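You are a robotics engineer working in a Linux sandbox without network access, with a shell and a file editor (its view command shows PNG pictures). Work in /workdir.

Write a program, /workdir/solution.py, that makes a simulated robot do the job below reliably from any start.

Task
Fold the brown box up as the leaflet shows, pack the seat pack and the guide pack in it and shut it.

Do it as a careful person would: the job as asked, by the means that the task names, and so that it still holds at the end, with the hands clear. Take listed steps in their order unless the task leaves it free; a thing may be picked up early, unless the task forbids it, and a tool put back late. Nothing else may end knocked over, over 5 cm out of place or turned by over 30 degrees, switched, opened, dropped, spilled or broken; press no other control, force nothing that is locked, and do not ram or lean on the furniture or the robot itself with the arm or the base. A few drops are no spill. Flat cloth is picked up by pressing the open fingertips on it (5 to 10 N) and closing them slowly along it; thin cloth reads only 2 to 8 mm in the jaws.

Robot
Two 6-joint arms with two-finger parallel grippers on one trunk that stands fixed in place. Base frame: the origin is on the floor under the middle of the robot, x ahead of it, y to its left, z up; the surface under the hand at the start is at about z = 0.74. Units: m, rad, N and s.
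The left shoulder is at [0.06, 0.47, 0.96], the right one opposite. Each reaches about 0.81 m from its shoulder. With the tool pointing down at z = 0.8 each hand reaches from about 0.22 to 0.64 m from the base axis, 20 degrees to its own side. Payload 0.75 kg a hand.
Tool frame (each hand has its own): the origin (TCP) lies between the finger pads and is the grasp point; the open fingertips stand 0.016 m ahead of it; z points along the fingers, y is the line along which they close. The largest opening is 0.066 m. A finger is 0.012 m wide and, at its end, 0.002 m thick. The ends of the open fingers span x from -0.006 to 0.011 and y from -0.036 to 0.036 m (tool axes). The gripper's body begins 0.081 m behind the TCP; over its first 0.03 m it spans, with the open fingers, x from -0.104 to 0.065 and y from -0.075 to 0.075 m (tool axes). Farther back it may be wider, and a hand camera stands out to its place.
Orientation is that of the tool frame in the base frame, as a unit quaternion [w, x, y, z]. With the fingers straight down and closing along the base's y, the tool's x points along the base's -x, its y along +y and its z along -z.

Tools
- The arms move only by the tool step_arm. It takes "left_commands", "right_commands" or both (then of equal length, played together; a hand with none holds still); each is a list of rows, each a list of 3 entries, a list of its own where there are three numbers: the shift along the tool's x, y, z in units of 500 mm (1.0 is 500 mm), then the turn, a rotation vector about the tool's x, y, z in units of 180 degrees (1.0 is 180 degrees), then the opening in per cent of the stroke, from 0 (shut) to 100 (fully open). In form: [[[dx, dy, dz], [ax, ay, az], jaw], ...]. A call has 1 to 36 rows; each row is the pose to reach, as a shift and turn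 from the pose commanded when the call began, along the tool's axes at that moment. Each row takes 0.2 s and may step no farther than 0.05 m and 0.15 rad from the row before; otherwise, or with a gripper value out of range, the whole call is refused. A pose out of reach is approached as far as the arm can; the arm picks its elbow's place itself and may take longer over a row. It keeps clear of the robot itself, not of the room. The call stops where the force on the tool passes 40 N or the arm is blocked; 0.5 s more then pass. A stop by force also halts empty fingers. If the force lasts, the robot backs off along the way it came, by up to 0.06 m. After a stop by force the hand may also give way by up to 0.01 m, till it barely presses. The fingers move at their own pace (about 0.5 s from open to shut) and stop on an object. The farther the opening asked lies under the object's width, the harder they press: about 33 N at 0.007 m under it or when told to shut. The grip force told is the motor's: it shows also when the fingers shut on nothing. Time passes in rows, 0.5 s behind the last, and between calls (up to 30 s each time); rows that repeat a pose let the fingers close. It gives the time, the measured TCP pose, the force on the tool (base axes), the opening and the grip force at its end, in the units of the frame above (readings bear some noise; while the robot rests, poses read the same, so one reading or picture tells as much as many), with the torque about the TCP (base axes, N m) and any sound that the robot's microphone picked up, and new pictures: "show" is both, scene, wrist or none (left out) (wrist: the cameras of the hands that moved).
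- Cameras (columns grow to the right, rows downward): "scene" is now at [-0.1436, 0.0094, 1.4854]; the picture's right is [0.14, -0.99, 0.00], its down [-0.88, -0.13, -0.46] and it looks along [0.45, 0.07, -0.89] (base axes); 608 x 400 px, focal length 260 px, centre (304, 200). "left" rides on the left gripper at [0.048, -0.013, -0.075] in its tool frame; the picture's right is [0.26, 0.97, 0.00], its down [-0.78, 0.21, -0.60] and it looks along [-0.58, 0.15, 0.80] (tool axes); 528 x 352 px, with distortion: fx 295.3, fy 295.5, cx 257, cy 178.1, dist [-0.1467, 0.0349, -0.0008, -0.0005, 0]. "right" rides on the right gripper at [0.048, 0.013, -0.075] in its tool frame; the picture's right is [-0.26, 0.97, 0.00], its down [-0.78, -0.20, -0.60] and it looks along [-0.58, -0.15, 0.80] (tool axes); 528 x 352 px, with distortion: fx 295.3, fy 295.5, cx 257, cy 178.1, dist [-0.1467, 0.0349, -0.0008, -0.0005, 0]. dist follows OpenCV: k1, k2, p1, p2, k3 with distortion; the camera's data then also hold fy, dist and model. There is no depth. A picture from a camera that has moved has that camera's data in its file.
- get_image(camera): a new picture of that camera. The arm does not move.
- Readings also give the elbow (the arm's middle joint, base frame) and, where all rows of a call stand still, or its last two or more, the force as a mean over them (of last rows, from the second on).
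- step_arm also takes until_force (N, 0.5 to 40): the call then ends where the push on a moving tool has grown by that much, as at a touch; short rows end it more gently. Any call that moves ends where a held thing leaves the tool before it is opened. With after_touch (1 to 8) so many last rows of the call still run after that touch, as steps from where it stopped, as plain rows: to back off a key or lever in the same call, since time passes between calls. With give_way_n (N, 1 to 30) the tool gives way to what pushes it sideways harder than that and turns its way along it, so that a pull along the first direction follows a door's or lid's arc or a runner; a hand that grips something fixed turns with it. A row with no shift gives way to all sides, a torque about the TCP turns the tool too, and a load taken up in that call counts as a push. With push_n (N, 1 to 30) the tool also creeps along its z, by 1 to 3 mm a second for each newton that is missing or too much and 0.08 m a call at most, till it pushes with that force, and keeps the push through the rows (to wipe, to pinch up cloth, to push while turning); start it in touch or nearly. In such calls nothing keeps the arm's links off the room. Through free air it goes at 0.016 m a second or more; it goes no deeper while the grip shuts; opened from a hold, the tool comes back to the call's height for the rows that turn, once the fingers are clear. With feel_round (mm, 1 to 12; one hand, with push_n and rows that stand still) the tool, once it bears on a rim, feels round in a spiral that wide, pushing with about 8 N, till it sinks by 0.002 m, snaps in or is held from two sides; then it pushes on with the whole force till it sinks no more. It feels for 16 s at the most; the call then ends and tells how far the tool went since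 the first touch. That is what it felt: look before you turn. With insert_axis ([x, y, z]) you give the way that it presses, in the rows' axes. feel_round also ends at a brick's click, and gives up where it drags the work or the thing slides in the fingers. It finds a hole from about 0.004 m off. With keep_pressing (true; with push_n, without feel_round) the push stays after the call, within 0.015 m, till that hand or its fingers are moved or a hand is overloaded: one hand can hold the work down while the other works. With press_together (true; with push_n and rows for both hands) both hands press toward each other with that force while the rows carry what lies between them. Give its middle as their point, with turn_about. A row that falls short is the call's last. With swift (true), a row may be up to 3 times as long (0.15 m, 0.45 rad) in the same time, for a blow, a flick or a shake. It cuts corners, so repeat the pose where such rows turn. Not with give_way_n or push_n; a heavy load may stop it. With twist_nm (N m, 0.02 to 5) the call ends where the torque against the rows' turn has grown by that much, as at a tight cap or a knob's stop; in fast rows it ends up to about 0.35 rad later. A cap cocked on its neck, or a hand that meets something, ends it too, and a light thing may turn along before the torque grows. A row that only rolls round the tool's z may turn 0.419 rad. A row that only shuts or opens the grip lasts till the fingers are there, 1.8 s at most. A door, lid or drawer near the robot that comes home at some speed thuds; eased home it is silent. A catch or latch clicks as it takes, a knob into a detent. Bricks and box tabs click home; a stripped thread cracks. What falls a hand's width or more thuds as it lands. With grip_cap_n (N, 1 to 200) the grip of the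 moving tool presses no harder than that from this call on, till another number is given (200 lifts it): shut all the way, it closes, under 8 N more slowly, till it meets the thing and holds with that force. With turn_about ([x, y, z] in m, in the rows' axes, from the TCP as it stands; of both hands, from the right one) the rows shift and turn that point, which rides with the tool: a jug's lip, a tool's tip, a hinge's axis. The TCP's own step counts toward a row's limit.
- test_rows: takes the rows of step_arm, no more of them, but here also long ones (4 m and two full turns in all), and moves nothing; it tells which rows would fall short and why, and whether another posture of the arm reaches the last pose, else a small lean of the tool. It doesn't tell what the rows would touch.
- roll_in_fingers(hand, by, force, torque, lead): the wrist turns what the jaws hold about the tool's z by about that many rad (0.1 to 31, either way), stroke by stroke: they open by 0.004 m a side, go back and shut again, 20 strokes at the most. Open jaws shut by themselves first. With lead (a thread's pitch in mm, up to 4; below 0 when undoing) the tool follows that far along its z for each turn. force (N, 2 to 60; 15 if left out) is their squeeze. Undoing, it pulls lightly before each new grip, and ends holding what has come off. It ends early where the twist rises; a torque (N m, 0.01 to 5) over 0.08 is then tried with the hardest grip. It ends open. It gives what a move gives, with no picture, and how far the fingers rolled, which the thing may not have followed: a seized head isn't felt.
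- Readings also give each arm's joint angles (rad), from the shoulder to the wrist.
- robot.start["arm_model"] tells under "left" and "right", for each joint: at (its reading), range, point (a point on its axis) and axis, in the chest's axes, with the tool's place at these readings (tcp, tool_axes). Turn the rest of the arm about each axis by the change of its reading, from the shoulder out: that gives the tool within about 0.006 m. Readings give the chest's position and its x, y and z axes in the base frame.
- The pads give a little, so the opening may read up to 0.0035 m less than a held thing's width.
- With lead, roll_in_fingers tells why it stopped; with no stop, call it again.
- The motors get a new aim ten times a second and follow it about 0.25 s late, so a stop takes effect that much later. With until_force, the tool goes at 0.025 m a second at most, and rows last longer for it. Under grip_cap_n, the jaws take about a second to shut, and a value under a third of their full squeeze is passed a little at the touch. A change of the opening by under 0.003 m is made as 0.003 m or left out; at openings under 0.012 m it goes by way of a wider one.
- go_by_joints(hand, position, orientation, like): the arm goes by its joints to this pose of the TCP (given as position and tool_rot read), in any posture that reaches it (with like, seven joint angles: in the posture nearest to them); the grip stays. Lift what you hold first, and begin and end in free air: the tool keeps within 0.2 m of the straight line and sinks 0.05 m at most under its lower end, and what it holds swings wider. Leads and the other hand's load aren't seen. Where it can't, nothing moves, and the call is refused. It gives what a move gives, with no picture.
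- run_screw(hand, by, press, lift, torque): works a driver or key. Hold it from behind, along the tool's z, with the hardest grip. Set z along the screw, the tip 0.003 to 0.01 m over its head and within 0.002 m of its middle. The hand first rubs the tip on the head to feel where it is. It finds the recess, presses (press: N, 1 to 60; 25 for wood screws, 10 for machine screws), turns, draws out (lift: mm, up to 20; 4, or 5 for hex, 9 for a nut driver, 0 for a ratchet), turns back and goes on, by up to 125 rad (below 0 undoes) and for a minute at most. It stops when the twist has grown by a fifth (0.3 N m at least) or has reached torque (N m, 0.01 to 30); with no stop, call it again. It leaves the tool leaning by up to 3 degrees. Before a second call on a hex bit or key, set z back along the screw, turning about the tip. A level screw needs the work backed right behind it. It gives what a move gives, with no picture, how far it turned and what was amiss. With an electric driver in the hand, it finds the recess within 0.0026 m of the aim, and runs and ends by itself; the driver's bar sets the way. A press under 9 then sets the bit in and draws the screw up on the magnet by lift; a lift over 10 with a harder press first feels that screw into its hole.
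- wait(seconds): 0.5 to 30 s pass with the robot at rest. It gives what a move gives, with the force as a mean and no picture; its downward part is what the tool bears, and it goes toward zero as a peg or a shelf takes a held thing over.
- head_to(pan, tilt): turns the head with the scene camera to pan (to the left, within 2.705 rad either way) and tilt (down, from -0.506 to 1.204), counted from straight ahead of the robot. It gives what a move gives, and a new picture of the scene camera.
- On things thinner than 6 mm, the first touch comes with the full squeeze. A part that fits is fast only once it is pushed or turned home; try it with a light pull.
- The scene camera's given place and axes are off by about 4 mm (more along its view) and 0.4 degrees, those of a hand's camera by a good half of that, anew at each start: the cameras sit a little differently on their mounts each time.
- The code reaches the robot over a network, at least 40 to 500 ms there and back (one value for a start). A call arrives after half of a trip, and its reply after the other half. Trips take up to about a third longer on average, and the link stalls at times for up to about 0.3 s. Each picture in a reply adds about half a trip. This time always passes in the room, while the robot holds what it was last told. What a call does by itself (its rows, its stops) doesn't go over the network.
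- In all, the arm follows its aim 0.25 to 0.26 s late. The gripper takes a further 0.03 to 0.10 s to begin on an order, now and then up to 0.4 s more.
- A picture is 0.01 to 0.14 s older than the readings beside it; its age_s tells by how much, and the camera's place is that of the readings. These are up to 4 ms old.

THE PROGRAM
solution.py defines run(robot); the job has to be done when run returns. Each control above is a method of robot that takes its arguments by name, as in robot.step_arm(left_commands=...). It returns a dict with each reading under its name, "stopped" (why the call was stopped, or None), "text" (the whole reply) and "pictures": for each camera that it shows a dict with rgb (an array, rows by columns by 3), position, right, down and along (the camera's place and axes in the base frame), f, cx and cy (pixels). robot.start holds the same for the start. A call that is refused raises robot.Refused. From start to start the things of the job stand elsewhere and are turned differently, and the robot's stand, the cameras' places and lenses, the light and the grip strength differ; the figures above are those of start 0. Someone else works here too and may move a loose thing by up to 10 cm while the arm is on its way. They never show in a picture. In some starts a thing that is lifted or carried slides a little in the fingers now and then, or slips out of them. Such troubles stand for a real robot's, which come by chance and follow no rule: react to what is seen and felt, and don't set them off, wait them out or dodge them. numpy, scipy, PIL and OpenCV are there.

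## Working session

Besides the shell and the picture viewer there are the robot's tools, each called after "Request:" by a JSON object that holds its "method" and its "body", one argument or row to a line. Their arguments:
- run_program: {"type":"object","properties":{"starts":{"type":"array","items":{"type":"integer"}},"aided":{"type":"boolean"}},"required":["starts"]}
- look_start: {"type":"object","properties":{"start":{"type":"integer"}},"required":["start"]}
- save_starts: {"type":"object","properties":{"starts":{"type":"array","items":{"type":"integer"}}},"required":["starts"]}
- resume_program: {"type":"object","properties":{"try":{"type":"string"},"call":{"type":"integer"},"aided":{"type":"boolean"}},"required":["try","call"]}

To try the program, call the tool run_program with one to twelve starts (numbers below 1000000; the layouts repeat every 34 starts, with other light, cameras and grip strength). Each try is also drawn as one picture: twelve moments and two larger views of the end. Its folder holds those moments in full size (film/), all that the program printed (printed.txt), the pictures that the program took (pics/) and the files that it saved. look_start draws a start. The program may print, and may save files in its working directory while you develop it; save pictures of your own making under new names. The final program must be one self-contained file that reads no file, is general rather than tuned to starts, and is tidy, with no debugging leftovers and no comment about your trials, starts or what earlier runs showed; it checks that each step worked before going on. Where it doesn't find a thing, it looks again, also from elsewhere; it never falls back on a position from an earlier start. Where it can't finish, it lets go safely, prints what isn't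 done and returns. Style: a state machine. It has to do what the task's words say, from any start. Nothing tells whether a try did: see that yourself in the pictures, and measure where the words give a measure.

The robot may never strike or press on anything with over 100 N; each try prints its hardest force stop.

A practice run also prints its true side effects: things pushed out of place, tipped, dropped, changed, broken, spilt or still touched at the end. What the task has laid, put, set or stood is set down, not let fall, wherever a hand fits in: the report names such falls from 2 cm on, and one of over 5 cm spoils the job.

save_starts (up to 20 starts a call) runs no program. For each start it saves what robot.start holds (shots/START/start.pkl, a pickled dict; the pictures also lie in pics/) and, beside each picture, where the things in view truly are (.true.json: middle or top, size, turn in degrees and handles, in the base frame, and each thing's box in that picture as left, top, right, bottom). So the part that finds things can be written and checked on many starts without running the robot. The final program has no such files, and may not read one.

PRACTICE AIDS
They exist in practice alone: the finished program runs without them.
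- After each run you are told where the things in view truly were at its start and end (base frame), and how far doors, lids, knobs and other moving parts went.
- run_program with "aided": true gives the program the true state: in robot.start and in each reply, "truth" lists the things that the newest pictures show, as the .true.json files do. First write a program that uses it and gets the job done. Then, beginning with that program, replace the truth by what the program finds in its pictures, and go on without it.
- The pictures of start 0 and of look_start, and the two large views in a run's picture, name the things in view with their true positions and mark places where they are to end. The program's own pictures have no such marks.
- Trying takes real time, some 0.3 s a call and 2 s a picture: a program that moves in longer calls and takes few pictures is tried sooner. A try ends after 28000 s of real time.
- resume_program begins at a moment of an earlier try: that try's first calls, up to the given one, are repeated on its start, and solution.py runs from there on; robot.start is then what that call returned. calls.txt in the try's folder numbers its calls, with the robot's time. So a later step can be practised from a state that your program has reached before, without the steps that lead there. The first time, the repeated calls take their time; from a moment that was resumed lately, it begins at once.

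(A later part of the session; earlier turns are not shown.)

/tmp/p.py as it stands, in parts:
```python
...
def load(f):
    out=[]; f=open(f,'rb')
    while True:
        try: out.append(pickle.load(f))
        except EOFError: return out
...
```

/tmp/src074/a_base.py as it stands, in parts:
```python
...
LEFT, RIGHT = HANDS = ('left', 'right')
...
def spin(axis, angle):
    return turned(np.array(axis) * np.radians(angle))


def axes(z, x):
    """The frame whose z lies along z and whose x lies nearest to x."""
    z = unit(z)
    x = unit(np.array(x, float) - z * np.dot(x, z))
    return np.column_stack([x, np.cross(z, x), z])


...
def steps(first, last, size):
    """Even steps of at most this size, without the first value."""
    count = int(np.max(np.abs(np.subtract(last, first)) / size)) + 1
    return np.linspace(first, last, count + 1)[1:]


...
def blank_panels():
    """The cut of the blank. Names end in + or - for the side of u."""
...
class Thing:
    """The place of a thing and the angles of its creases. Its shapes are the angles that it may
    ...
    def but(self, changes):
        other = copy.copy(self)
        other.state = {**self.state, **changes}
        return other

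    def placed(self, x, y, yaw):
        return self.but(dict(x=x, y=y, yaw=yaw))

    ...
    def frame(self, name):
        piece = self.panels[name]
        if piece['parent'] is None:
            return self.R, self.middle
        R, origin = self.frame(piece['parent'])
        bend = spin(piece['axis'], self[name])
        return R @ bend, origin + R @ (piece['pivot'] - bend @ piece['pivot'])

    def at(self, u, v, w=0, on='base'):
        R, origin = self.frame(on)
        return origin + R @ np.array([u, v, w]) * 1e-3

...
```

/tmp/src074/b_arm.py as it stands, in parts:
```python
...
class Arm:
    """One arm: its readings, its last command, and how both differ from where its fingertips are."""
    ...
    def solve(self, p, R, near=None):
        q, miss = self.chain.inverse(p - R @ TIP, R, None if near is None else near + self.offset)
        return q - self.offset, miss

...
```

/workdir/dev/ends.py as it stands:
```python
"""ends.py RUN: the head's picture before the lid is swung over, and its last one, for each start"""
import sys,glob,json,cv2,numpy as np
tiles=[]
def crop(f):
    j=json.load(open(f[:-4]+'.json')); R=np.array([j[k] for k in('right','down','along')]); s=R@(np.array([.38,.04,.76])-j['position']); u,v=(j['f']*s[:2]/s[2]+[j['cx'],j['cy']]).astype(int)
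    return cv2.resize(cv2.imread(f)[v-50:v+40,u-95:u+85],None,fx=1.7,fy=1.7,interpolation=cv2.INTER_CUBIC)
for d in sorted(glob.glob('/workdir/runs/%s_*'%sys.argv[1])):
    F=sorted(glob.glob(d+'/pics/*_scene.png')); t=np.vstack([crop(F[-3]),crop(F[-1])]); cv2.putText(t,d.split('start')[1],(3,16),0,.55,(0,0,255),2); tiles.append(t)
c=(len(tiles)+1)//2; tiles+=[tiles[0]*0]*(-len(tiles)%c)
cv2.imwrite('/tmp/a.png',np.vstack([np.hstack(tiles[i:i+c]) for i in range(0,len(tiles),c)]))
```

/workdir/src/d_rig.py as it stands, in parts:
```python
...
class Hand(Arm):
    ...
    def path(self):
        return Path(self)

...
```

```bash
cd /workdir && cat > /tmp/tip.py <<'E'
import pickle,glob,numpy as np,sys
sys.path.insert(0,'/workdir'); from solution import *
start=pickle.load(open(sorted(glob.glob('/workdir/shots/*/start.pkl'))[0],'rb'))
def course(name,place,toward,angle,lean,v=54,off=np.zeros(6),slant=0):
    hand=Arm(start,name); hand.offset=off
    box=Thing('b',blank_panels(),(1,0)).placed(*place).but({'side-':85 if toward>0 else 89})
    grip=spin(Z,toward*lean)@axes(X,toward*Y)
    p,R=box.at(-114,toward*v,on='side-'),box.frame('side-')[0]@grip; pivot=box.at(0,toward*71.6)
    q=None; Q=[]
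    for tip in np.r_[0,steps(0,angle,4)]:
        t=spin(box.R@X,-toward*tip); q,miss=hand.solve(pivot+t@(p-pivot),t@R,q); Q.append(np.r_[q,miss])
    return np.array(Q),hand.chain.limits
np.set_printoptions(suppress=True,precision=2,linewidth=160)
if __name__=='__main__':
    Q,L=course(LEFT,(.381,-.033,0),1,55,12); print(L.T); print(Q)
    Q,L=course(RIGHT,(.382,-.05,2),-1,70,26); print(Q)
    for lean in (0,6,12,18,24):
        for pl in ((.381,-.033,0),(.372,-.033,0),(.39,-.033,0),(.381,-.053,0),(.381,-.013,0),(.381,-.033,5),(.381,-.033,-5)):
            Q,L=course(LEFT,pl,1,55,lean); print('L',lean,pl,'min q5 %.2f'%np.abs(Q[:,4]).min(),'step %.2f'%np.abs(np.diff(Q[:,:6],axis=0)).max(),'lim %.2f'%np.minimum(Q[:,:6]-L[:,0],L[:,1]-Q[:,:6]).min())
    for lean in (14,20,26,32):
        for pl in ((.382,-.05,2),(.367,-.05,2),(.397,-.05,2),(.382,-.08,2),(.382,-.02,2),(.382,-.05,9),(.382,-.05,-5)):
            Q,L=course(RIGHT,pl,-1,70,lean); print('R',lean,pl,'min q5 %.2f'%np.abs(Q[:,4]).min(),'step %.2f'%np.abs(np.diff(Q[:,:6],axis=0)).max(),'lim %.2f'%np.minimum(Q[:,:6]-L[:,0],L[:,1]-Q[:,:6]).min())
E
python3 /tmp/tip.py
```

```text
[[-3.05 -1.82  0.03 -3.05 -1.83 -3.05]
 [ 3.05  1.22  3.11  3.05  2.2   3.05]]
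[[ 1.16  0.88  1.11 -0.17  1.32 -0.35  0.  ]
 [ 1.14  0.81  1.22 -0.15  1.21 -0.36  0.  ]
 [ 1.13  0.76  1.32 -0.12  1.1  -0.37  0.  ]
 [ 1.12  0.71  1.41 -0.09  0.99 -0.39  0.  ]
 [ 1.1   0.66  1.5  -0.06  0.89 -0.41  0.  ]
 [ 1.08  0.62  1.58 -0.02  0.79 -0.45  0.  ]
 [ 1.07  0.59  1.65  0.03  0.69 -0.5   0.  ]
 [ 1.05  0.55  1.73  0.11  0.59 -0.57  0.  ]
 [ 1.03  0.53  1.8   0.21  0.49 -0.68  0.  ]
 [ 1.01  0.51  1.86  0.36  0.4  -0.83  0.  ]
 [ 0.98  0.49  1.92  0.59  0.33 -1.07  0.  ]
 [ 0.96  0.49  1.98  0.92  0.29 -1.41  0.  ]
 [ 0.94  0.48  2.03  1.33  0.28 -1.82  0.  ]
 [ 0.92  0.49  2.07  1.68  0.32 -2.19  0.  ]
 [ 0.89  0.5   2.11  1.93  0.39 -2.46  0.  ]]
[[ 1.1   0.82  1.29 -0.23  1.43 -0.43  0.  ]
 [ 1.08  0.76  1.37 -0.21  1.34 -0.44  0.  ]
 [ 1.07  0.71  1.45 -0.18  1.25 -0.45  0.  ]
 [ 1.05  0.66  1.53 -0.16  1.16 -0.47  0.  ]
 [ 1.03  0.61  1.6  -0.13  1.08 -0.5   0.  ]
 [ 1.01  0.57  1.67 -0.09  0.99 -0.54  0.  ]
 [ 0.99  0.53  1.74 -0.05  0.9  -0.58  0.  ]
 [ 0.96  0.5   1.8  -0.    0.82 -0.63  0.  ]
 [ 0.94  0.47  1.86  0.06  0.73 -0.7   0.  ]
 [ 0.91  0.44  1.92  0.14  0.66 -0.79  0.  ]
 [ 0.88  0.42  1.98  0.25  0.58 -0.91  0.  ]
 [ 0.85  0.4   2.03  0.38  0.52 -1.06  0.  ]
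 [ 0.82  0.39  2.08  0.56  0.47 -1.25  0.  ]
 [ 0.79  0.38  2.13  0.77  0.43 -1.48  0.  ]
 [ 0.75  0.38  2.17  1.01  0.42 -1.74  0.  ]
 [ 0.72  0.39  2.21  1.24  0.44 -2.    0.  ]
 [ 0.68  0.4   2.24  1.44  0.48 -2.23  0.  ]
 [ 0.65  0.42  2.27  1.6   0.54 -2.42  0.  ]
 [ 0.61  0.45  2.3   1.72  0.62 -2.57  0.  ]]
L 0 (0.381, -0.033, 0) min q5 0.28 step 0.41 lim 0.21
L 0 (0.372, -0.033, 0) min q5 0.26 step 0.44 lim 0.18
L 0 (0.39, -0.033, 0) min q5 0.29 step 0.39 lim 0.23
L 0 (0.381, -0.053, 0) min q5 0.27 step 0.41 lim 0.24
L 0 (0.381, -0.013, 0) min q5 0.28 step 0.41 lim 0.18
L 0 (0.381, -0.033, 5) min q5 0.20 step 0.56 lim 0.12
L 0 (0.381, -0.033, -5) min q5 0.36 step 0.31 lim 0.29
L 6 (0.381, -0.033, 0) min q5 0.28 step 0.41 lim 0.35
L 6 (0.372, -0.033, 0) min q5 0.26 step 0.43 lim 0.32
L 6 (0.39, -0.033, 0) min q5 0.29 step 0.39 lim 0.39
L 6 (0.381, -0.053, 0) min q5 0.28 step 0.42 lim 0.36
L 6 (0.381, -0.013, 0) min q5 0.28 step 0.40 lim 0.31
L 6 (0.381, -0.033, 5) min q5 0.20 step 0.59 lim 0.24
L 6 (0.381, -0.033, -5) min q5 0.35 step 0.31 lim 0.45
L 12 (0.381, -0.033, 0) min q5 0.28 step 0.41 lim 0.35
L 12 (0.372, -0.033, 0) min q5 0.27 step 0.44 lim 0.36
L 12 (0.39, -0.033, 0) min q5 0.30 step 0.39 lim 0.33
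L 12 (0.381, -0.053, 0) min q5 0.27 step 0.41 lim 0.27
L 12 (0.381, -0.013, 0) min q5 0.28 step 0.40 lim 0.41
L 12 (0.381, -0.033, 5) min q5 0.20 step 0.57 lim 0.31
L 12 (0.381, -0.033, -5) min q5 0.36 step 0.31 lim 0.37
L 18 (0.381, -0.033, 0) min q5 0.28 step 0.40 lim 0.25
L 18 (0.372, -0.033, 0) min q5 0.26 step 0.42 lim 0.27
L 18 (0.39, -0.033, 0) min q5 0.30 step 0.38 lim 0.24
L 18 (0.381, -0.053, 0) min q5 0.28 step 0.42 lim 0.16
L 18 (0.381, -0.013, 0) min q5 0.28 step 0.40 lim 0.33
L 18 (0.381, -0.033, 5) min q5 0.20 step 0.57 lim 0.21
L 18 (0.381, -0.033, -5) min q5 0.36 step 0.31 lim 0.29
L 24 (0.381, -0.033, 0) min q5 0.29 step 0.35 lim 0.14
L 24 (0.372, -0.033, 0) min q5 0.27 step 0.37 lim 0.16
L 24 (0.39, -0.033, 0) min q5 0.30 step 0.33 lim 0.11
L 24 (0.381, -0.053, 0) min q5 0.30 step 0.32 lim -0.02
L 24 (0.381, -0.013, 0) min q5 0.29 step 0.37 lim 0.23
L 24 (0.381, -0.033, 5) min q5 0.22 step 0.40 lim 0.07
L 24 (0.381, -0.033, -5) min q5 0.36 step 0.29 lim 0.19
R 14 (0.382, -0.05, 2) min q5 0.42 step 0.26 lim 0.20
R 14 (0.367, -0.05, 2) min q5 0.40 step 0.28 lim 0.15
R 14 (0.397, -0.05, 2) min q5 0.45 step 0.24 lim 0.24
R 14 (0.382, -0.08, 2) min q5 0.43 step 0.25 lim 0.16
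R 14 (0.382, -0.02, 2) min q5 0.42 step 0.27 lim 0.24
R 14 (0.382, -0.05, 9) min q5 0.52 step 0.20 lim 0.30
R 14 (0.382, -0.05, -5) min q5 0.32 step 0.35 lim 0.10
R 20 (0.382, -0.05, 2) min q5 0.43 step 0.26 lim 0.32
R 20 (0.367, -0.05, 2) min q5 0.40 step 0.28 lim 0.27
R 20 (0.397, -0.05, 2) min q5 0.45 step 0.24 lim 0.37
R 20 (0.382, -0.08, 2) min q5 0.43 step 0.25 lim 0.28
R 20 (0.382, -0.02, 2) min q5 0.42 step 0.26 lim 0.37
R 20 (0.382, -0.05, 9) min q5 0.52 step 0.20 lim 0.42
R 20 (0.382, -0.05, -5) min q5 0.33 step 0.35 lim 0.21
R 26 (0.382, -0.05, 2) min q5 0.42 step 0.26 lim 0.40
R 26 (0.367, -0.05, 2) min q5 0.40 step 0.28 lim 0.42
R 26 (0.397, -0.05, 2) min q5 0.45 step 0.24 lim 0.38
R 26 (0.382, -0.08, 2) min q5 0.43 step 0.25 lim 0.43
R 26 (0.382, -0.02, 2) min q5 0.42 step 0.27 lim 0.31
R 26 (0.382, -0.05, 9) min q5 0.52 step 0.20 lim 0.44
R 26 (0.382, -0.05, -5) min q5 0.32 step 0.35 lim 0.37
R 32 (0.382, -0.05, 2) min q5 0.42 step 0.26 lim 0.33
R 32 (0.367, -0.05, 2) min q5 0.40 step 0.28 lim 0.35
R 32 (0.397, -0.05, 2) min q5 0.45 step 0.24 lim 0.30
R 32 (0.382, -0.08, 2) min q5 0.43 step 0.25 lim 0.41
R 32 (0.382, -0.02, 2) min q5 0.42 step 0.27 lim 0.22
R 32 (0.382, -0.05, 9) min q5 0.52 step 0.20 lim 0.37
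R 32 (0.382, -0.05, -5) min q5 0.33 step 0.36 lim 0.28
```

```bash
cd /workdir && cmp solution.py runs/095_start243/solution.py && cmp solution.py runs/093_start212/solution.py && echo identical
```

```text
identical
```

Request:
{"method": "run_program", "body": {
  "starts": [277,302,292,1003,2417,3851,5209,7777,9124,48310]
}}

```text
start 277: the program ran to its end; ended at 1048 s after 416 calls; force stops 3, the hardest at 40 N; side effects: none; picture: runs/098_start277/film.png
truly, at the start (base frame, m): brown box middle [0.421, -0.208, 0.741], turned -165.0 degrees; seat pack middle [0.367, 0.179, 0.752], turned -103.0 degrees; brown box inside top [0.421, -0.21, 0.743], turned -165.0 degrees; guide pack middle [0.537, 0.199, 0.75], turned -17.0 degrees; brown box inner wall middle [0.385, -0.07, 0.741], turned to 0.0 degrees (shut 90.0, open 0.0); brown box wall top middle [0.391, -0.094, 0.741], turned to -0.0 degrees (shut 90.0, open 0.0); brown box right front ear middle [0.297, -0.142, 0.741], turned to -0.0 degrees (shut 90.0, open 0.0); brown box front wall middle [0.397, -0.118, 0.741], turned to -0.0 degrees (shut 90.0, open 0.0); brown box right side middle [0.321, -0.234, 0.741], turned to 0.0 degrees (shut 90.0, open 0.0); brown box left front ear middle [0.496, -0.09, 0.741], turned to -0.0 degrees (shut 90.0, open 0.0); brown box right back ear middle [0.345, -0.324, 0.741], turned to 0.0 degrees (shut 90.0, open 0.0); brown box back wall middle [0.444, -0.298, 0.741], turned to -0.0 degrees (shut 90.0, open 0.0); brown box left side middle [0.521, -0.182, 0.741], turned to 0.0 degrees (shut 90.0, open 0.0); brown box left back ear middle [0.544, -0.272, 0.741], turned to 0.0 degrees (shut 90.0, open 0.0); brown box right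 lid wing middle [0.377, -0.41, 0.741], turned to 0.0 degrees (shut 90.0, open 0.0); brown box lid middle [0.467, -0.383, 0.741], turned to 0.0 degrees (shut 90.0, open 0.0)
truly, at the end (base frame, m): brown box inside top [0.372, 0.026, 0.743], turned 180.0 degrees; brown box wall top middle [0.372, 0.096, 0.785], turned to 90.4 degrees (shut 90.0, open 0.0); brown box front wall middle [0.372, 0.099, 0.763], turned to 89.3 degrees (shut 90.0, open 0.0); brown box back wall middle [0.371, -0.045, 0.763], turned to 89.2 degrees (shut 90.0, open 0.0); brown box inner wall middle [0.372, 0.092, 0.763], turned to 88.7 degrees (shut 90.0, open 0.0); brown box lid middle [0.371, 0.022, 0.782], turned to 93.1 degrees (shut 90.0, open 0.0); brown box right lid wing middle [0.294, 0.024, 0.766], turned to 87.5 degrees (shut 90.0, open 0.0); brown box right side middle [0.29, 0.028, 0.763], turned to 89.6 degrees (shut 90.0, open 0.0); brown box left side middle [0.453, 0.027, 0.763], turned to 89.6 degrees (shut 90.0, open 0.0); leaflet middle [0.747, -0.167, 0.873], turned -90.0 degrees
truly, parts that move: brown box inner wall turns from 90 (shut) to 0 (open) degrees: 0 at the start, 0 to 121.9 on the way, 88.7 at the end; brown box wall top turns from 90 (shut) to 0 (open) degrees: -0 at the start, -0.1 to 94.7 on the way, 90.4 at the end; brown box right front ear turns from 90 (shut) to 0 (open) degrees: -0 at the start, -17.6 to 147 on the way, 89.5 at the end; brown box front wall turns from 90 (shut) to 0 (open) degrees: -0 at the start, -3.8 to 90.6 on the way, 89.3 at the end; brown box right side turns from 90 (shut) to 0 (open) degrees: 0 at the start, 0 to 142.2 on the way, 89.6 at the end; brown box left front ear turns from 90 (shut) to 0 (open) degrees: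 -0 at the start, -16.5 to 146.1 on the way, 89.6 at the end; brown box right back ear turns from 90 (shut) to 0 (open) degrees: 0 at the start, -5.3 to 145.8 on the way, 89.5 at the end; brown box back wall turns from 90 (shut) to 0 (open) degrees: -0 at the start, -0.9 to 90.7 on the way, 89.2 at the end

start 302: the program ran to its end; ended at 1099 s after 422 calls; force stops 2, the hardest at 40 N; side effects: none; picture: runs/098_start302/film.png
truly, at the start (base frame, m): brown box middle [0.351, -0.226, 0.741], turned -179.0 degrees; seat pack middle [0.313, 0.166, 0.752], turned -140.0 degrees; brown box inside top [0.351, -0.228, 0.743], turned -179.0 degrees; guide pack middle [0.402, 0.108, 0.75], turned 178.0 degrees; brown box left lid wing middle [0.448, -0.408, 0.741], turned to 0.0 degrees (shut 90.0, open 0.0); brown box left back ear middle [0.455, -0.317, 0.741], turned to 0.0 degrees (shut 90.0, open 0.0); brown box lid middle [0.354, -0.408, 0.741], turned to 0.0 degrees (shut 90.0, open 0.0); brown box back wall middle [0.353, -0.32, 0.741], turned to -0.0 degrees (shut 90.0, open 0.0); brown box inner wall middle [0.348, -0.084, 0.741], turned to 0.0 degrees (shut 90.0, open 0.0); brown box lid flap middle [0.356, -0.491, 0.741], turned to 0.0 degrees (shut 90.0, open 0.0); brown box left side middle [0.454, -0.224, 0.741], turned to 0.0 degrees (shut 90.0, open 0.0); brown box wall top middle [0.348, -0.108, 0.741], turned to -0.0 degrees (shut 90.0, open 0.0); leaflet middle [0.636, -0.17, 0.873], turned -103.0 degrees; brown box front wall middle [0.349, -0.133, 0.741], turned to -0.0 degrees (shut 90.0, open 0.0); brown box right lid wing middle [0.261, -0.412, 0.741], turned to 0.0 degrees (shut 90.0, open 0.0); brown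 box right back ear middle [0.25, -0.321, 0.741], turned to 0.0 degrees (shut 90.0, open 0.0)
truly, at the end (base frame, m): brown box inside top [0.371, 0.028, 0.743], turned -180.0 degrees; brown box wall top middle [0.371, 0.099, 0.785], turned to 89.3 degrees (shut 90.0, open 0.0); brown box front wall middle [0.371, 0.102, 0.763], turned to 89.3 degrees (shut 90.0, open 0.0); brown box back wall middle [0.372, -0.041, 0.763], turned to 90.4 degrees (shut 90.0, open 0.0); brown box inner wall middle [0.371, 0.095, 0.763], turned to 89.8 degrees (shut 90.0, open 0.0); leaflet middle [0.637, -0.17, 0.873], turned -103.0 degrees; brown box lid middle [0.371, 0.025, 0.781], turned to 92.4 degrees (shut 90.0, open 0.0); brown box right side middle [0.29, 0.029, 0.763], turned to 89.5 degrees (shut 90.0, open 0.0); brown box left side middle [0.453, 0.031, 0.763], turned to 89.5 degrees (shut 90.0, open 0.0)
truly, parts that move: brown box left lid wing turns from 90 (shut) to 0 (open) degrees: 0 at the start, 0 to 144.8 on the way, 87.5 at the end; brown box left back ear turns from 90 (shut) to 0 (open) degrees: 0 at the start, -17 to 147.3 on the way, 86.8 at the end; brown box lid turns from 90 (shut) to 0 (open) degrees: 0 at the start, -1.8 to 92.7 on the way, 92.4 at the end; brown box back wall turns from 90 (shut) to 0 (open) degrees: -0 at the start, -1 to 90.6 on the way, 90.4 at the end; brown box inner wall turns from 90 (shut) to 0 (open) degrees: 0 at the start, 0 to 121.5 on the way, 89.8 at the end; brown box lid flap turns from 90 (shut) to 0 (open) degrees: 0 at the start, -11.9 to 134 on the way, 87.9 at the end; brown box left side turns from 90 (shut) to 0 (open) degrees: 0 at the start, 0 to 142 on the way, 89.5 at the end; brown box wall top turns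 from 90 (shut) to 0 (open) degrees: -0 at the start, -0.1 to 93.9 on the way, 89.3 at the end

start 292: the program ran to its end; ended at 1378 s after 485 calls; force stops 2, the hardest at 40 N; side effects: none; picture: runs/098_start292/film.png
truly, at the start (base frame, m): brown box middle [0.342, -0.165, 0.741], turned 15.0 degrees; seat pack middle [0.316, 0.238, 0.752], turned -174.0 degrees; brown box inside top [0.342, -0.163, 0.743], turned 15.0 degrees; guide pack middle [0.436, 0.153, 0.75], turned -103.0 degrees; brown box right side middle [0.442, -0.138, 0.741], turned to 0.0 degrees (shut 90.0, open 0.0); brown box front wall middle [0.367, -0.255, 0.741], turned to -0.0 degrees (shut 90.0, open 0.0); brown box right front ear middle [0.467, -0.23, 0.741], turned to -0.0 degrees (shut 90.0, open 0.0); brown box back wall middle [0.318, -0.075, 0.741], turned to -0.0 degrees (shut 90.0, open 0.0); brown box wall top middle [0.374, -0.279, 0.741], turned to -0.0 degrees (shut 90.0, open 0.0); brown box right back ear middle [0.417, -0.048, 0.741], turned to 0.0 degrees (shut 90.0, open 0.0); brown box inner wall middle [0.38, -0.303, 0.741], turned to 0.0 degrees (shut 90.0, open 0.0); brown box left side middle [0.243, -0.192, 0.741], turned to 0.0 degrees (shut 90.0, open 0.0); brown box left front ear middle [0.268, -0.284, 0.741], turned to -0.0 degrees (shut 90.0, open 0.0); brown box left back ear middle [0.219, -0.103, 0.741], turned to 0.0 degrees (shut 90.0, open 0.0); brown box lid flap middle [0.273, 0.09, 0.741], turned to 0.0 degrees (shut 90.0, open 0.0); brown box lid middle [0.295, 0.01, 0.741], turned to 0.0 degrees (shut 90.0, open 0.0)
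truly, at the end (base frame, m): brown box inside top [0.372, 0.033, 0.743], turned -179.0 degrees; brown box wall top middle [0.371, 0.103, 0.785], turned to 90.2 degrees (shut 90.0, open 0.0); brown box back wall middle [0.373, -0.037, 0.763], turned to 89.8 degrees (shut 90.0, open 0.0); brown box front wall middle [0.371, 0.106, 0.763], turned to 89.3 degrees (shut 90.0, open 0.0); brown box inner wall middle [0.372, 0.099, 0.763], turned to 88.9 degrees (shut 90.0, open 0.0); brown box lid middle [0.372, 0.029, 0.782], turned to 92.7 degrees (shut 90.0, open 0.0); brown box right lid wing middle [0.294, 0.031, 0.765], turned to 87.5 degrees (shut 90.0, open 0.0); brown box right side middle [0.29, 0.034, 0.763], turned to 89.5 degrees (shut 90.0, open 0.0); leaflet middle [0.656, -0.081, 0.873], turned -82.0 degrees; brown box left side middle [0.454, 0.035, 0.763], turned to 89.5 degrees (shut 90.0, open 0.0)
truly, parts that move: brown box right side turns from 90 (shut) to 0 (open) degrees: 0 at the start, 0 to 143.3 on the way, 89.5 at the end; brown box front wall turns from 90 (shut) to 0 (open) degrees: -0 at the start, -3 to 90.6 on the way, 89.3 at the end; brown box right front ear turns from 90 (shut) to 0 (open) degrees: -0 at the start, -20.7 to 145.6 on the way, 89.5 at the end; brown box back wall turns from 90 (shut) to 0 (open) degrees: -0 at the start, -0.9 to 90.7 on the way, 89.8 at the end; brown box wall top turns from 90 (shut) to 0 (open) degrees: -0 at the start, -0.1 to 94.1 on the way, 90.2 at the end; brown box right back ear turns from 90 (shut) to 0 (open) degrees: 0 at the start, -8 to 146.3 on the way, 89.5 at the end; brown box inner wall turns from 90 (shut) to 0 (open) degrees: 0 at the start, 0 to 121.5 on the way, 88.9 at the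 end; brown box left side turns from 90 (shut) to 0 (open) degrees: 0 at the start, 0 to 140.3 on the way, 89.5 at the end

start 1003: the program ran to its end; ended at 1142 s after 442 calls; force stops 1, the hardest at 40 N; side effects: none; picture: runs/098_start1003/film.png
truly, at the start (base frame, m): brown box middle [0.388, 0.015, 0.741], turned 175.0 degrees; seat pack middle [0.349, 0.347, 0.752], turned 72.0 degrees; brown box inside top [0.388, 0.013, 0.743], turned 175.0 degrees; guide pack middle [0.453, 0.274, 0.75], turned -45.0 degrees; brown box inner wall middle [0.4, 0.157, 0.741], turned to 0.0 degrees (shut 90.0, open 0.0); brown box right back ear middle [0.277, -0.068, 0.741], turned to 0.0 degrees (shut 90.0, open 0.0); brown box wall top middle [0.398, 0.133, 0.741], turned to -0.0 degrees (shut 90.0, open 0.0); brown box right side middle [0.285, 0.024, 0.741], turned to 0.0 degrees (shut 90.0, open 0.0); brown box right front ear middle [0.293, 0.119, 0.741], turned to -0.0 degrees (shut 90.0, open 0.0); brown box front wall middle [0.396, 0.108, 0.741], turned to -0.0 degrees (shut 90.0, open 0.0); brown box back wall middle [0.38, -0.078, 0.741], turned to -0.0 degrees (shut 90.0, open 0.0); brown box right lid wing middle [0.279, -0.16, 0.741], turned to 0.0 degrees (shut 90.0, open 0.0); brown box lid middle [0.372, -0.165, 0.741], turned to 0.0 degrees (shut 90.0, open 0.0); brown box left front ear middle [0.498, 0.101, 0.741], turned to -0.0 degrees (shut 90.0, open 0.0); brown box left back ear middle [0.482, -0.086, 0.741], turned to 0.0 degrees (shut 90.0, open 0.0); brown box left side middle [0.491, 0.006, 0.741], turned to 0.0 degrees (shut 90.0, open 0.0)
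truly, at the end (base frame, m): brown box inside top [0.37, 0.025, 0.743], turned 180.0 degrees; brown box wall top middle [0.371, 0.095, 0.785], turned to 90.5 degrees (shut 90.0, open 0.0); brown box front wall middle [0.371, 0.098, 0.763], turned to 89.3 degrees (shut 90.0, open 0.0); brown box inner wall middle [0.371, 0.091, 0.763], turned to 88.5 degrees (shut 90.0, open 0.0); brown box back wall middle [0.37, -0.045, 0.763], turned to 90.5 degrees (shut 90.0, open 0.0); brown box lid middle [0.37, 0.022, 0.781], turned to 92.3 degrees (shut 90.0, open 0.0); brown box right side middle [0.289, 0.027, 0.763], turned to 89.5 degrees (shut 90.0, open 0.0); brown box right lid wing middle [0.293, 0.024, 0.765], turned to 87.5 degrees (shut 90.0, open 0.0); brown box left side middle [0.452, 0.026, 0.763], turned to 89.4 degrees (shut 90.0, open 0.0); leaflet middle [0.701, -0.083, 0.873], turned -109.0 degrees
truly, parts that move: brown box inner wall turns from 90 (shut) to 0 (open) degrees: 0 at the start, 0 to 122.1 on the way, 88.5 at the end; brown box right back ear turns from 90 (shut) to 0 (open) degrees: 0 at the start, -14.4 to 146.5 on the way, 89.9 at the end; brown box wall top turns from 90 (shut) to 0 (open) degrees: -0 at the start, -0 to 94.9 on the way, 90.5 at the end; brown box right side turns from 90 (shut) to 0 (open) degrees: 0 at the start, 0 to 141.3 on the way, 89.5 at the end; brown box right front ear turns from 90 (shut) to 0 (open) degrees: -0 at the start, -14.4 to 146.1 on the way, 89.5 at the end; brown box front wall turns from 90 (shut) to 0 (open) degrees: -0 at the start, -3.8 to 91.1 on the way, 89.3 at the end; brown box back wall turns from 90 (shut) to 0 (open) degrees: -0 at the start, -1 to 90.6 on the way, 90.5 at the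 end; brown box right lid wing turns from 90 (shut) to 0 (open) degrees: 0 at the start, -1.1 to 144.8 on the way, 87.5 at the end
pack: stopped in row 9 (left hand): the held thing left the tool; the commanded pose is now the measured one
pack: stopped in row 10 (left hand): the held thing left the tool; the commanded pose is now the measured one

start 2417: the program ran to its end; ended at 1113 s after 422 calls; force stops 0; side effects: none; picture: runs/098_start2417/film.png
truly, at the start (base frame, m): brown box middle [0.443, -0.014, 0.741], turned 176.0 degrees; seat pack middle [0.349, 0.261, 0.752], turned 51.0 degrees; brown box inside top [0.443, -0.016, 0.743], turned 176.0 degrees; guide pack middle [0.518, 0.207, 0.75], turned 54.0 degrees; brown box right side middle [0.34, -0.007, 0.741], turned to 0.0 degrees (shut 90.0, open 0.0); brown box right back ear middle [0.334, -0.1, 0.741], turned to 0.0 degrees (shut 90.0, open 0.0); brown box back wall middle [0.437, -0.108, 0.741], turned to -0.0 degrees (shut 90.0, open 0.0); brown box right front ear middle [0.347, 0.088, 0.741], turned to -0.0 degrees (shut 90.0, open 0.0); brown box right lid wing middle [0.337, -0.192, 0.741], turned to 0.0 degrees (shut 90.0, open 0.0); brown box front wall middle [0.449, 0.079, 0.741], turned to -0.0 degrees (shut 90.0, open 0.0); brown box inner wall middle [0.453, 0.128, 0.741], turned to 0.0 degrees (shut 90.0, open 0.0); brown box wall top middle [0.451, 0.103, 0.741], turned to -0.0 degrees (shut 90.0, open 0.0); brown box lid middle [0.43, -0.195, 0.741], turned to 0.0 degrees (shut 90.0, open 0.0); brown box left side middle [0.546, -0.022, 0.741], turned to 0.0 degrees (shut 90.0, open 0.0); brown box left back ear middle [0.539, -0.114, 0.741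], turned to 0.0 degrees (shut 90.0, open 0.0); brown box left front ear middle [0.552, 0.074, 0.741], turned to -0.0 degrees (shut 90.0, open 0.0)
truly, at the end (base frame, m): brown box wall top middle [0.369, 0.099, 0.785], turned to 90.0 degrees (shut 90.0, open 0.0); brown box back wall middle [0.368, -0.042, 0.763], turned to 87.0 degrees (shut 90.0, open 0.0); brown box front wall middle [0.369, 0.103, 0.763], turned to 89.3 degrees (shut 90.0, open 0.0); brown box inner wall middle [0.369, 0.096, 0.763], turned to 89.1 degrees (shut 90.0, open 0.0); brown box lid flap middle [0.369, 0.091, 0.769], turned to 87.0 degrees (shut 90.0, open 0.0); brown box lid middle [0.368, 0.024, 0.785], turned to 92.3 degrees (shut 90.0, open 0.0); brown box right lid wing middle [0.291, 0.027, 0.769], turned to 87.4 degrees (shut 90.0, open 0.0); brown box right side middle [0.287, 0.032, 0.763], turned to 89.5 degrees (shut 90.0, open 0.0); brown box left side middle [0.45, 0.03, 0.763], turned to 89.5 degrees (shut 90.0, open 0.0); leaflet middle [0.736, -0.153, 0.873], turned -100.0 degrees
truly, parts that move: brown box right side turns from 90 (shut) to 0 (open) degrees: 0 at the start, 0 to 141 on the way, 89.5 at the end; brown box right back ear turns from 90 (shut) to 0 (open) degrees: 0 at the start, -0.5 to 145.7 on the way, 89.3 at the end; brown box back wall turns from 90 (shut) to 0 (open) degrees: -0 at the start, -1.1 to 90.6 on the way, 87 at the end; brown box right front ear turns from 90 (shut) to 0 (open) degrees: -0 at the start, -13.9 to 146.1 on the way, 89.5 at the end; brown box right lid wing turns from 90 (shut) to 0 (open) degrees: 0 at the start, -0.2 to 144.5 on the way, 87.4 at the end; brown box front wall turns from 90 (shut) to 0 (open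) degrees: -0 at the start, -5.3 to 90.7 on the way, 89.3 at the end; brown box inner wall turns from 90 (shut) to 0 (open) degrees: 0 at the start, 0 to 122 on the way, 89.1 at the end; brown box wall top turns from 90 (shut) to 0 (open) degrees: -0 at the start, -0.1 to 93.9 on the way, 90 at the end
pack: the left hand reads a width of 0.0 mm

start 3851: the program ran to its end; ended at 1138 s after 448 calls; force stops 1, the hardest at 40 N; side effects: none; picture: runs/098_start3851/film.png
truly, at the start (base frame, m): brown box middle [0.434, -0.109, 0.741], turned 152.0 degrees; seat pack middle [0.33, 0.197, 0.752], turned 105.0 degrees; brown box inside top [0.434, -0.11, 0.743], turned 152.0 degrees; guide pack middle [0.417, 0.146, 0.75], turned 106.0 degrees; brown box right side middle [0.343, -0.061, 0.741], turned to 0.0 degrees (shut 90.0, open 0.0); brown box right back ear middle [0.3, -0.143, 0.741], turned to 0.0 degrees (shut 90.0, open 0.0); brown box back wall middle [0.391, -0.192, 0.741], turned to -0.0 degrees (shut 90.0, open 0.0); brown box right front ear middle [0.387, 0.023, 0.741], turned to -0.0 degrees (shut 90.0, open 0.0); brown box front wall middle [0.478, -0.026, 0.741], turned to -0.0 degrees (shut 90.0, open 0.0); brown box right lid wing middle [0.267, -0.229, 0.741], turned to 0.0 degrees (shut 90.0, open 0.0); brown box wall top middle [0.489, -0.004, 0.741], turned to -0.0 degrees (shut 90.0, open 0.0); brown box lid middle [0.351, -0.27, 0.741], turned to 0.0 degrees (shut 90.0, open 0.0); brown box inner wall middle [0.5, 0.018, 0.741], turned to 0.0 degrees (shut 90.0, open 0.0); brown box left side middle [0.526, -0.156, 0.741], turned to 0.0 degrees (shut 90.0, open 0.0); brown box left back ear middle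 [0.483, -0.238, 0.741], turned to 0.0 degrees (shut 90.0, open 0.0); brown box left front ear middle [0.57, -0.072, 0.741], turned to -0.0 degrees (shut 90.0, open 0.0)
truly, at the end (base frame, m): brown box inside top [0.371, 0.033, 0.743], turned -180.0 degrees; brown box wall top middle [0.371, 0.103, 0.784], turned to 91.2 degrees (shut 90.0, open 0.0); brown box front wall middle [0.371, 0.106, 0.763], turned to 89.3 degrees (shut 90.0, open 0.0); brown box back wall middle [0.371, -0.038, 0.763], turned to 89.5 degrees (shut 90.0, open 0.0); brown box inner wall middle [0.371, 0.099, 0.763], turned to 87.8 degrees (shut 90.0, open 0.0); brown box lid middle [0.371, 0.029, 0.781], turned to 93.4 degrees (shut 90.0, open 0.0); brown box right side middle [0.289, 0.034, 0.763], turned to 89.6 degrees (shut 90.0, open 0.0); brown box left side middle [0.453, 0.034, 0.763], turned to 89.6 degrees (shut 90.0, open 0.0); leaflet middle [0.711, -0.221, 0.873], turned -86.0 degrees
truly, parts that move: brown box right side turns from 90 (shut) to 0 (open) degrees: 0 at the start, 0 to 144.8 on the way, 89.6 at the end; brown box right back ear turns from 90 (shut) to 0 (open) degrees: 0 at the start, -24.6 to 145.4 on the way, 89.5 at the end; brown box back wall turns from 90 (shut) to 0 (open) degrees: -0 at the start, -1 to 90.6 on the way, 89.5 at the end; brown box right front ear turns from 90 (shut) to 0 (open) degrees: -0 at the start, -24.6 to 145.7 on the way, 89.5 at the end; brown box front wall turns from 90 (shut) to 0 (open) degrees: -0 at the start, -4.9 to 90.7 on the way, 89.3 at the end; brown box right lid wing turns from 90 (shut) to 0 (open) degrees: 0 at the start, -0.2 to 145.2 on the way, 87.5 at the end; brown box wall top turns from 90 (shut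) to 0 (open) degrees: -0 at the start, -0.1 to 94.8 on the way, 91.2 at the end; brown box lid turns from 90 (shut) to 0 (open) degrees: 0 at the start, -1.4 to 93.6 on the way, 93.4 at the end
pack: the left hand reads a width of 0.0 mm

start 5209: the program ran to its end; ended at 1076 s after 413 calls; force stops 3, the hardest at 40 N; side effects: none; picture: runs/098_start5209/film.png
truly, at the start (base frame, m): brown box middle [0.513, -0.123, 0.741], turned -169.0 degrees; seat pack middle [0.326, 0.078, 0.752], turned -121.0 degrees; brown box inside top [0.514, -0.124, 0.743], turned -169.0 degrees; guide pack middle [0.505, 0.135, 0.75], turned 63.0 degrees; brown box right side middle [0.412, -0.142, 0.741], turned to 0.0 degrees (shut 90.0, open 0.0); brown box right front ear middle [0.394, -0.048, 0.741], turned to -0.0 degrees (shut 90.0, open 0.0); brown box right back ear middle [0.429, -0.233, 0.741], turned to 0.0 degrees (shut 90.0, open 0.0); brown box inner wall middle [0.487, 0.018, 0.741], turned to 0.0 degrees (shut 90.0, open 0.0); brown box wall top middle [0.491, -0.007, 0.741], turned to -0.0 degrees (shut 90.0, open 0.0); brown box front wall middle [0.496, -0.031, 0.741], turned to -0.0 degrees (shut 90.0, open 0.0); brown box back wall middle [0.531, -0.214, 0.741], turned to -0.0 degrees (shut 90.0, open 0.0); brown box right lid wing middle [0.456, -0.321, 0.741], turned to 0.0 degrees (shut 90.0, open 0.0); brown box left front ear middle [0.597, -0.01, 0.741], turned to -0.0 degrees (shut 90.0, open 0.0); brown box lid middle [0.547, -0.301, 0.741], turned to 0.0 degrees (shut 90.0, open 0.0); brown box left side middle [0.615, -0.104, 0.741], turned to 0.0 degrees (shut 90.0, open 0.0); brown box left back ear middle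 [0.632, -0.195, 0.741], turned to 0.0 degrees (shut 90.0, open 0.0)
truly, at the end (base frame, m): brown box inside top [0.371, 0.027, 0.743], turned 180.0 degrees; brown box wall top middle [0.371, 0.098, 0.785], turned to 90.5 degrees (shut 90.0, open 0.0); brown box front wall middle [0.371, 0.101, 0.763], turned to 89.3 degrees (shut 90.0, open 0.0); brown box back wall middle [0.37, -0.043, 0.763], turned to 89.7 degrees (shut 90.0, open 0.0); brown box inner wall middle [0.371, 0.094, 0.763], turned to 88.5 degrees (shut 90.0, open 0.0); brown box lid middle [0.371, 0.024, 0.782], turned to 92.9 degrees (shut 90.0, open 0.0); brown box right side middle [0.289, 0.029, 0.763], turned to 89.5 degrees (shut 90.0, open 0.0); brown box left side middle [0.452, 0.029, 0.763], turned to 89.5 degrees (shut 90.0, open 0.0)
truly, parts that move: brown box right side turns from 90 (shut) to 0 (open) degrees: 0 at the start, 0 to 144.4 on the way, 89.5 at the end; brown box right front ear turns from 90 (shut) to 0 (open) degrees: -0 at the start, -23.6 to 146.1 on the way, 89.5 at the end; brown box right back ear turns from 90 (shut) to 0 (open) degrees: 0 at the start, -9.4 to 147.3 on the way, 89.5 at the end; brown box inner wall turns from 90 (shut) to 0 (open) degrees: 0 at the start, 0 to 123.3 on the way, 88.5 at the end; brown box wall top turns from 90 (shut) to 0 (open) degrees: -0 at the start, -0.1 to 94.8 on the way, 90.5 at the end; brown box front wall turns from 90 (shut) to 0 (open) degrees: -0 at the start, -3.4 to 90.7 on the way, 89.3 at the end; brown box back wall turns from 90 (shut) to 0 (open) degrees: -0 at the start, -1 to 90.7 on the way, 89.7 at the end; brown box right lid wing turns from 90 (shut) to 0 (open) degrees: 0 at the start, -0.2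 to 144.7 on the way, 87.5 at the end

start 7777: the program ran to its end; ended at 1284 s after 475 calls; force stops 2, the hardest at 40 N; side effects: none; picture: runs/098_start7777/film.png
truly, at the start (base frame, m): brown box middle [0.364, -0.237, 0.741], turned 53.0 degrees; seat pack middle [0.31, 0.22, 0.752], turned -136.0 degrees; brown box inside top [0.362, -0.236, 0.743], turned 53.0 degrees; guide pack middle [0.418, 0.239, 0.75], turned 19.0 degrees; brown box back wall middle [0.289, -0.181, 0.741], turned to -0.0 degrees (shut 90.0, open 0.0); brown box right side middle [0.426, -0.154, 0.741], turned to 0.0 degrees (shut 90.0, open 0.0); brown box front wall middle [0.439, -0.293, 0.741], turned to -0.0 degrees (shut 90.0, open 0.0); brown box right back ear middle [0.351, -0.099, 0.741], turned to 0.0 degrees (shut 90.0, open 0.0); brown box left side middle [0.302, -0.319, 0.741], turned to 0.0 degrees (shut 90.0, open 0.0); brown box right lid wing middle [0.272, -0.052, 0.741], turned to 0.0 degrees (shut 90.0, open 0.0); brown box wall top middle [0.458, -0.307, 0.741], turned to -0.0 degrees (shut 90.0, open 0.0); brown box left back ear middle [0.228, -0.264, 0.741], turned to 0.0 degrees (shut 90.0, open 0.0); brown box right front ear middle [0.502, -0.211, 0.741], turned to -0.0 degrees (shut 90.0, open 0.0); brown box inner wall middle [0.478, -0.322, 0.741], turned to 0.0 degrees (shut 90.0, open 0.0); brown box left front ear middle [0.378, -0.376, 0.741], turned to -0.0 degrees (shut 90.0, open 0.0); brown box lid middle [0.219, -0.128, 0.741], turned to -0.0 degrees (shut 90.0, open 0.0)
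truly, at the end (base frame, m): brown box inside top [0.371, 0.029, 0.743], turned -180.0 degrees; brown box wall top middle [0.371, 0.099, 0.784], turned to 91.2 degrees (shut 90.0, open 0.0); brown box front wall middle [0.371, 0.103, 0.763], turned to 89.3 degrees (shut 90.0, open 0.0); brown box back wall middle [0.372, -0.041, 0.763], turned to 89.4 degrees (shut 90.0, open 0.0); brown box inner wall middle [0.371, 0.095, 0.763], turned to 87.8 degrees (shut 90.0, open 0.0); brown box lid middle [0.371, 0.025, 0.781], turned to 93.4 degrees (shut 90.0, open 0.0); brown box right side middle [0.29, 0.03, 0.763], turned to 89.5 degrees (shut 90.0, open 0.0); brown box left side middle [0.453, 0.031, 0.763], turned to 89.5 degrees (shut 90.0, open 0.0); leaflet middle [0.673, -0.086, 0.873], turned -98.0 degrees
truly, parts that move: brown box back wall turns from 90 (shut) to 0 (open) degrees: -0 at the start, -1 to 90.6 on the way, 89.4 at the end; brown box right side turns from 90 (shut) to 0 (open) degrees: 0 at the start, 0 to 144.9 on the way, 89.5 at the end; brown box front wall turns from 90 (shut) to 0 (open) degrees: -0 at the start, -3.5 to 90.6 on the way, 89.3 at the end; brown box right back ear turns from 90 (shut) to 0 (open) degrees: 0 at the start, -25.1 to 146.2 on the way, 89.5 at the end; brown box left side turns from 90 (shut) to 0 (open) degrees: 0 at the start, 0 to 140.6 on the way, 89.5 at the end; brown box right lid wing turns from 90 (shut) to 0 (open) degrees: 0 at the start, -0.4 to 145.1 on the way, 87.5 at the end; brown box wall top turns from 90 (shut) to 0 (open) degrees: -0 at the start, -0.1 to 95 on the way, 91.2 at the end; brown box left back ear turns from 90 (shut) to 0 (open) degrees: 0 at the start, -13.1 to 146.9 on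 the way, 86.7 at the end

start 9124: the program ran to its end; ended at 1187 s after 485 calls; force stops 2, the hardest at 40 N; side effects: none; picture: runs/098_start9124/film.png
truly, at the start (base frame, m): brown box middle [0.529, -0.181, 0.741], turned 2.0 degrees; seat pack middle [0.43, 0.244, 0.752], turned 84.0 degrees; brown box inside top [0.529, -0.179, 0.743], turned 2.0 degrees; guide pack middle [0.548, 0.283, 0.75], turned 121.0 degrees; brown box lid flap middle [0.518, 0.083, 0.741], turned to 0.0 degrees (shut 90.0, open 0.0); brown box left lid wing middle [0.428, -0.001, 0.741], turned to 0.0 degrees (shut 90.0, open 0.0); brown box lid middle [0.521, 0.0, 0.741], turned to 0.0 degrees (shut 90.0, open 0.0); brown box left back ear middle [0.422, -0.093, 0.741], turned to 0.0 degrees (shut 90.0, open 0.0); brown box left side middle [0.426, -0.185, 0.741], turned to 0.0 degrees (shut 90.0, open 0.0); brown box left front ear middle [0.43, -0.281, 0.741], turned to -0.0 degrees (shut 90.0, open 0.0); brown box right lid wing middle [0.614, 0.007, 0.741], turned to 0.0 degrees (shut 90.0, open 0.0); brown box back wall middle [0.525, -0.088, 0.741], turned to -0.0 degrees (shut 90.0, open 0.0)
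truly, at the end (base frame, m): brown box inside top [0.369, 0.032, 0.743], turned -180.0 degrees; brown box wall top middle [0.369, 0.103, 0.785], turned to 90.5 degrees (shut 90.0, open 0.0); brown box back wall middle [0.37, -0.038, 0.763], turned to 89.1 degrees (shut 90.0, open 0.0); brown box front wall middle [0.369, 0.106, 0.763], turned to 89.3 degrees (shut 90.0, open 0.0); brown box inner wall middle [0.369, 0.099, 0.763], turned to 88.6 degrees (shut 90.0, open 0.0); brown box lid middle [0.369, 0.028, 0.782], turned to 93.1 degrees (shut 90.0, open 0.0); brown box right side middle [0.288, 0.034, 0.763], turned to 89.4 degrees (shut 90.0, open 0.0); brown box left side middle [0.451, 0.034, 0.763], turned to 89.4 degrees (shut 90.0, open 0.0)
truly, parts that move: brown box lid flap turns from 90 (shut) to 0 (open) degrees: 0 at the start, -13 to 134 on the way, 86.9 at the end; brown box left lid wing turns from 90 (shut) to 0 (open) degrees: 0 at the start, 0 to 144.9 on the way, 87.5 at the end; brown box lid turns from 90 (shut) to 0 (open) degrees: 0 at the start, -3.4 to 93.8 on the way, 93.1 at the end; brown box left back ear turns from 90 (shut) to 0 (open) degrees: 0 at the start, -17.3 to 145.5 on the way, 86.5 at the end; brown box left side turns from 90 (shut) to 0 (open) degrees: 0 at the start, 0 to 142.1 on the way, 89.4 at the end; brown box left front ear turns from 90 (shut) to 0 (open) degrees: -0 at the start, -17.3 to 145.7 on the way, 89.5 at the end; brown box right lid wing turns from 90 (shut) to 0 (open) degrees: 0 at the start, -0.6 to 143.8 on the way, 87.5 at the end; brown box back wall turns from 90 (shut) to 0 (open) degrees: -0 at the start, -1 to 90.6 on the way, 89.1 at the end

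start 48310: the program ran to its end; ended at 1155 s after 454 calls; force stops 1, the hardest at 40 N; side effects: none; picture: runs/098_start48310/film.png
truly, at the start (base frame, m): brown box middle [0.351, -0.226, 0.741], turned -179.0 degrees; seat pack middle [0.313, 0.166, 0.752], turned -140.0 degrees; brown box inside top [0.351, -0.228, 0.743], turned -179.0 degrees; guide pack middle [0.402, 0.108, 0.75], turned 178.0 degrees; brown box back wall middle [0.353, -0.32, 0.741], turned to -0.0 degrees (shut 90.0, open 0.0); brown box left back ear middle [0.455, -0.317, 0.741], turned to 0.0 degrees (shut 90.0, open 0.0); brown box left side middle [0.454, -0.224, 0.741], turned to 0.0 degrees (shut 90.0, open 0.0); brown box left lid wing middle [0.448, -0.408, 0.741], turned to 0.0 degrees (shut 90.0, open 0.0); brown box lid middle [0.354, -0.408, 0.741], turned to 0.0 degrees (shut 90.0, open 0.0); brown box right back ear middle [0.25, -0.321, 0.741], turned to 0.0 degrees (shut 90.0, open 0.0); brown box right side middle [0.247, -0.229, 0.741], turned to 0.0 degrees (shut 90.0, open 0.0); brown box front wall middle [0.349, -0.133, 0.741], turned to -0.0 degrees (shut 90.0, open 0.0); brown box left front ear middle [0.451, -0.129, 0.741], turned to -0.0 degrees (shut 90.0, open 0.0); brown box right lid wing middle [0.261, -0.412, 0.741], turned to 0.0 degrees (shut 90.0, open 0.0); leaflet middle [0.636, -0.17, 0.873], turned -103.0 degrees; brown box lid flap middle [0.356, -0.491, 0.741], turned to 0.0 degrees (shut 90.0, open 0.0)
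truly, at the end (base frame, m): brown box inside top [0.372, 0.029, 0.743], turned 180.0 degrees; brown box wall top middle [0.372, 0.099, 0.784], turned to 91.0 degrees (shut 90.0, open 0.0); brown box front wall middle [0.372, 0.103, 0.763], turned to 89.3 degrees (shut 90.0, open 0.0); brown box back wall middle [0.372, -0.041, 0.763], turned to 89.6 degrees (shut 90.0, open 0.0); brown box inner wall middle [0.372, 0.095, 0.763], turned to 88.1 degrees (shut 90.0, open 0.0); leaflet middle [0.638, -0.17, 0.873], turned -103.0 degrees; brown box lid middle [0.372, 0.025, 0.781], turned to 93.0 degrees (shut 90.0, open 0.0); brown box right side middle [0.29, 0.031, 0.763], turned to 89.5 degrees (shut 90.0, open 0.0); brown box left side middle [0.454, 0.031, 0.763], turned to 89.4 degrees (shut 90.0, open 0.0)
truly, parts that move: brown box back wall turns from 90 (shut) to 0 (open) degrees: -0 at the start, -1 to 90.6 on the way, 89.6 at the end; brown box left back ear turns from 90 (shut) to 0 (open) degrees: 0 at the start, -20.7 to 146.4 on the way, 86.8 at the end; brown box left side turns from 90 (shut) to 0 (open) degrees: 0 at the start, 0 to 143.3 on the way, 89.4 at the end; brown box left lid wing turns from 90 (shut) to 0 (open) degrees: 0 at the start, 0 to 143.8 on the way, 87.5 at the end; brown box lid turns from 90 (shut) to 0 (open) degrees: 0 at the start, -3.6 to 93 on the way, 93 at the end; brown box right back ear turns from 90 (shut) to 0 (open) degrees: 0 at the start, -1 to 145.6 on the way, 89.5 at the end; brown box right side turns from 90 (shut) to 0 (open) degrees: 0 at the start, 0 to 141.2 on the way, 89.5 at the end; brown box front wall turns from 90 (shut) to 0 (open) degrees: -0 at the start, -3.7 to 90.6 on the way, 89.3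 at the end
pack: stopped in row 9 (left hand): the held thing left the tool; the commanded pose is now the measured one
```

```bash
cd /workdir && python3 dev/ends.py 098; python3 - <<'E'
import cv2,glob,numpy as np
rows=[]
for s in (277,302,292,1003,2417,3851,5209,7777,9124,48310):
    F=sorted(glob.glob(f'runs/098_start{s}/film/*.png'))
    a,b=cv2.imread(F[0])[:300,120:560],cv2.imread(F[-1])[:300,120:560]
    t=np.hstack([a,b]); t=cv2.resize(t,None,fx=620/t.shape[1],fy=620/t.shape[1],interpolation=cv2.INTER_AREA); cv2.putText(t,str(s),(3,20),0,.7,(0,0,255),2); rows.append(t)
rows+=[rows[0]*0]*2
cv2.imwrite('/tmp/b.png',np.vstack([np.hstack(rows[i:i+3]) for i in range(0,12,3)]))
E
for d in runs/093_* runs/094_* runs/095_* runs/098_*; do [ -s $d/printed.txt ] && echo "$d: $(cut -c1-70 $d/printed.txt | tr '\n' '|')"; done; cmp solution.py runs/098_start277/solution.py && echo final-in-place
```

```text
runs/093_start217: crease_front: the front wall lies flat|
runs/093_start220: clear_table: the seat pack is not where it was|
runs/094_start231: pack: stopped in row 6 (left hand): the held thing left the tool; the |
runs/095_start239: pack: the guide pack is not where it was|
runs/095_start243: crease_front: a pose is out of reach|crease_front: the brown box is not where it was|roll_front: the fingers do not get down the front wall|crease_back: a pose is out of reach|
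runs/098_start1003: pack: stopped in row 9 (left hand): the held thing left the tool; the |pack: stopped in row 10 (left hand): the held thing left the tool; the|
runs/098_start2417: pack: the left hand reads a width of 0.0 mm|
runs/098_start3851: pack: the left hand reads a width of 0.0 mm|
runs/098_start48310: pack: stopped in row 9 (left hand): the held thing left the tool; the |
final-in-place
```

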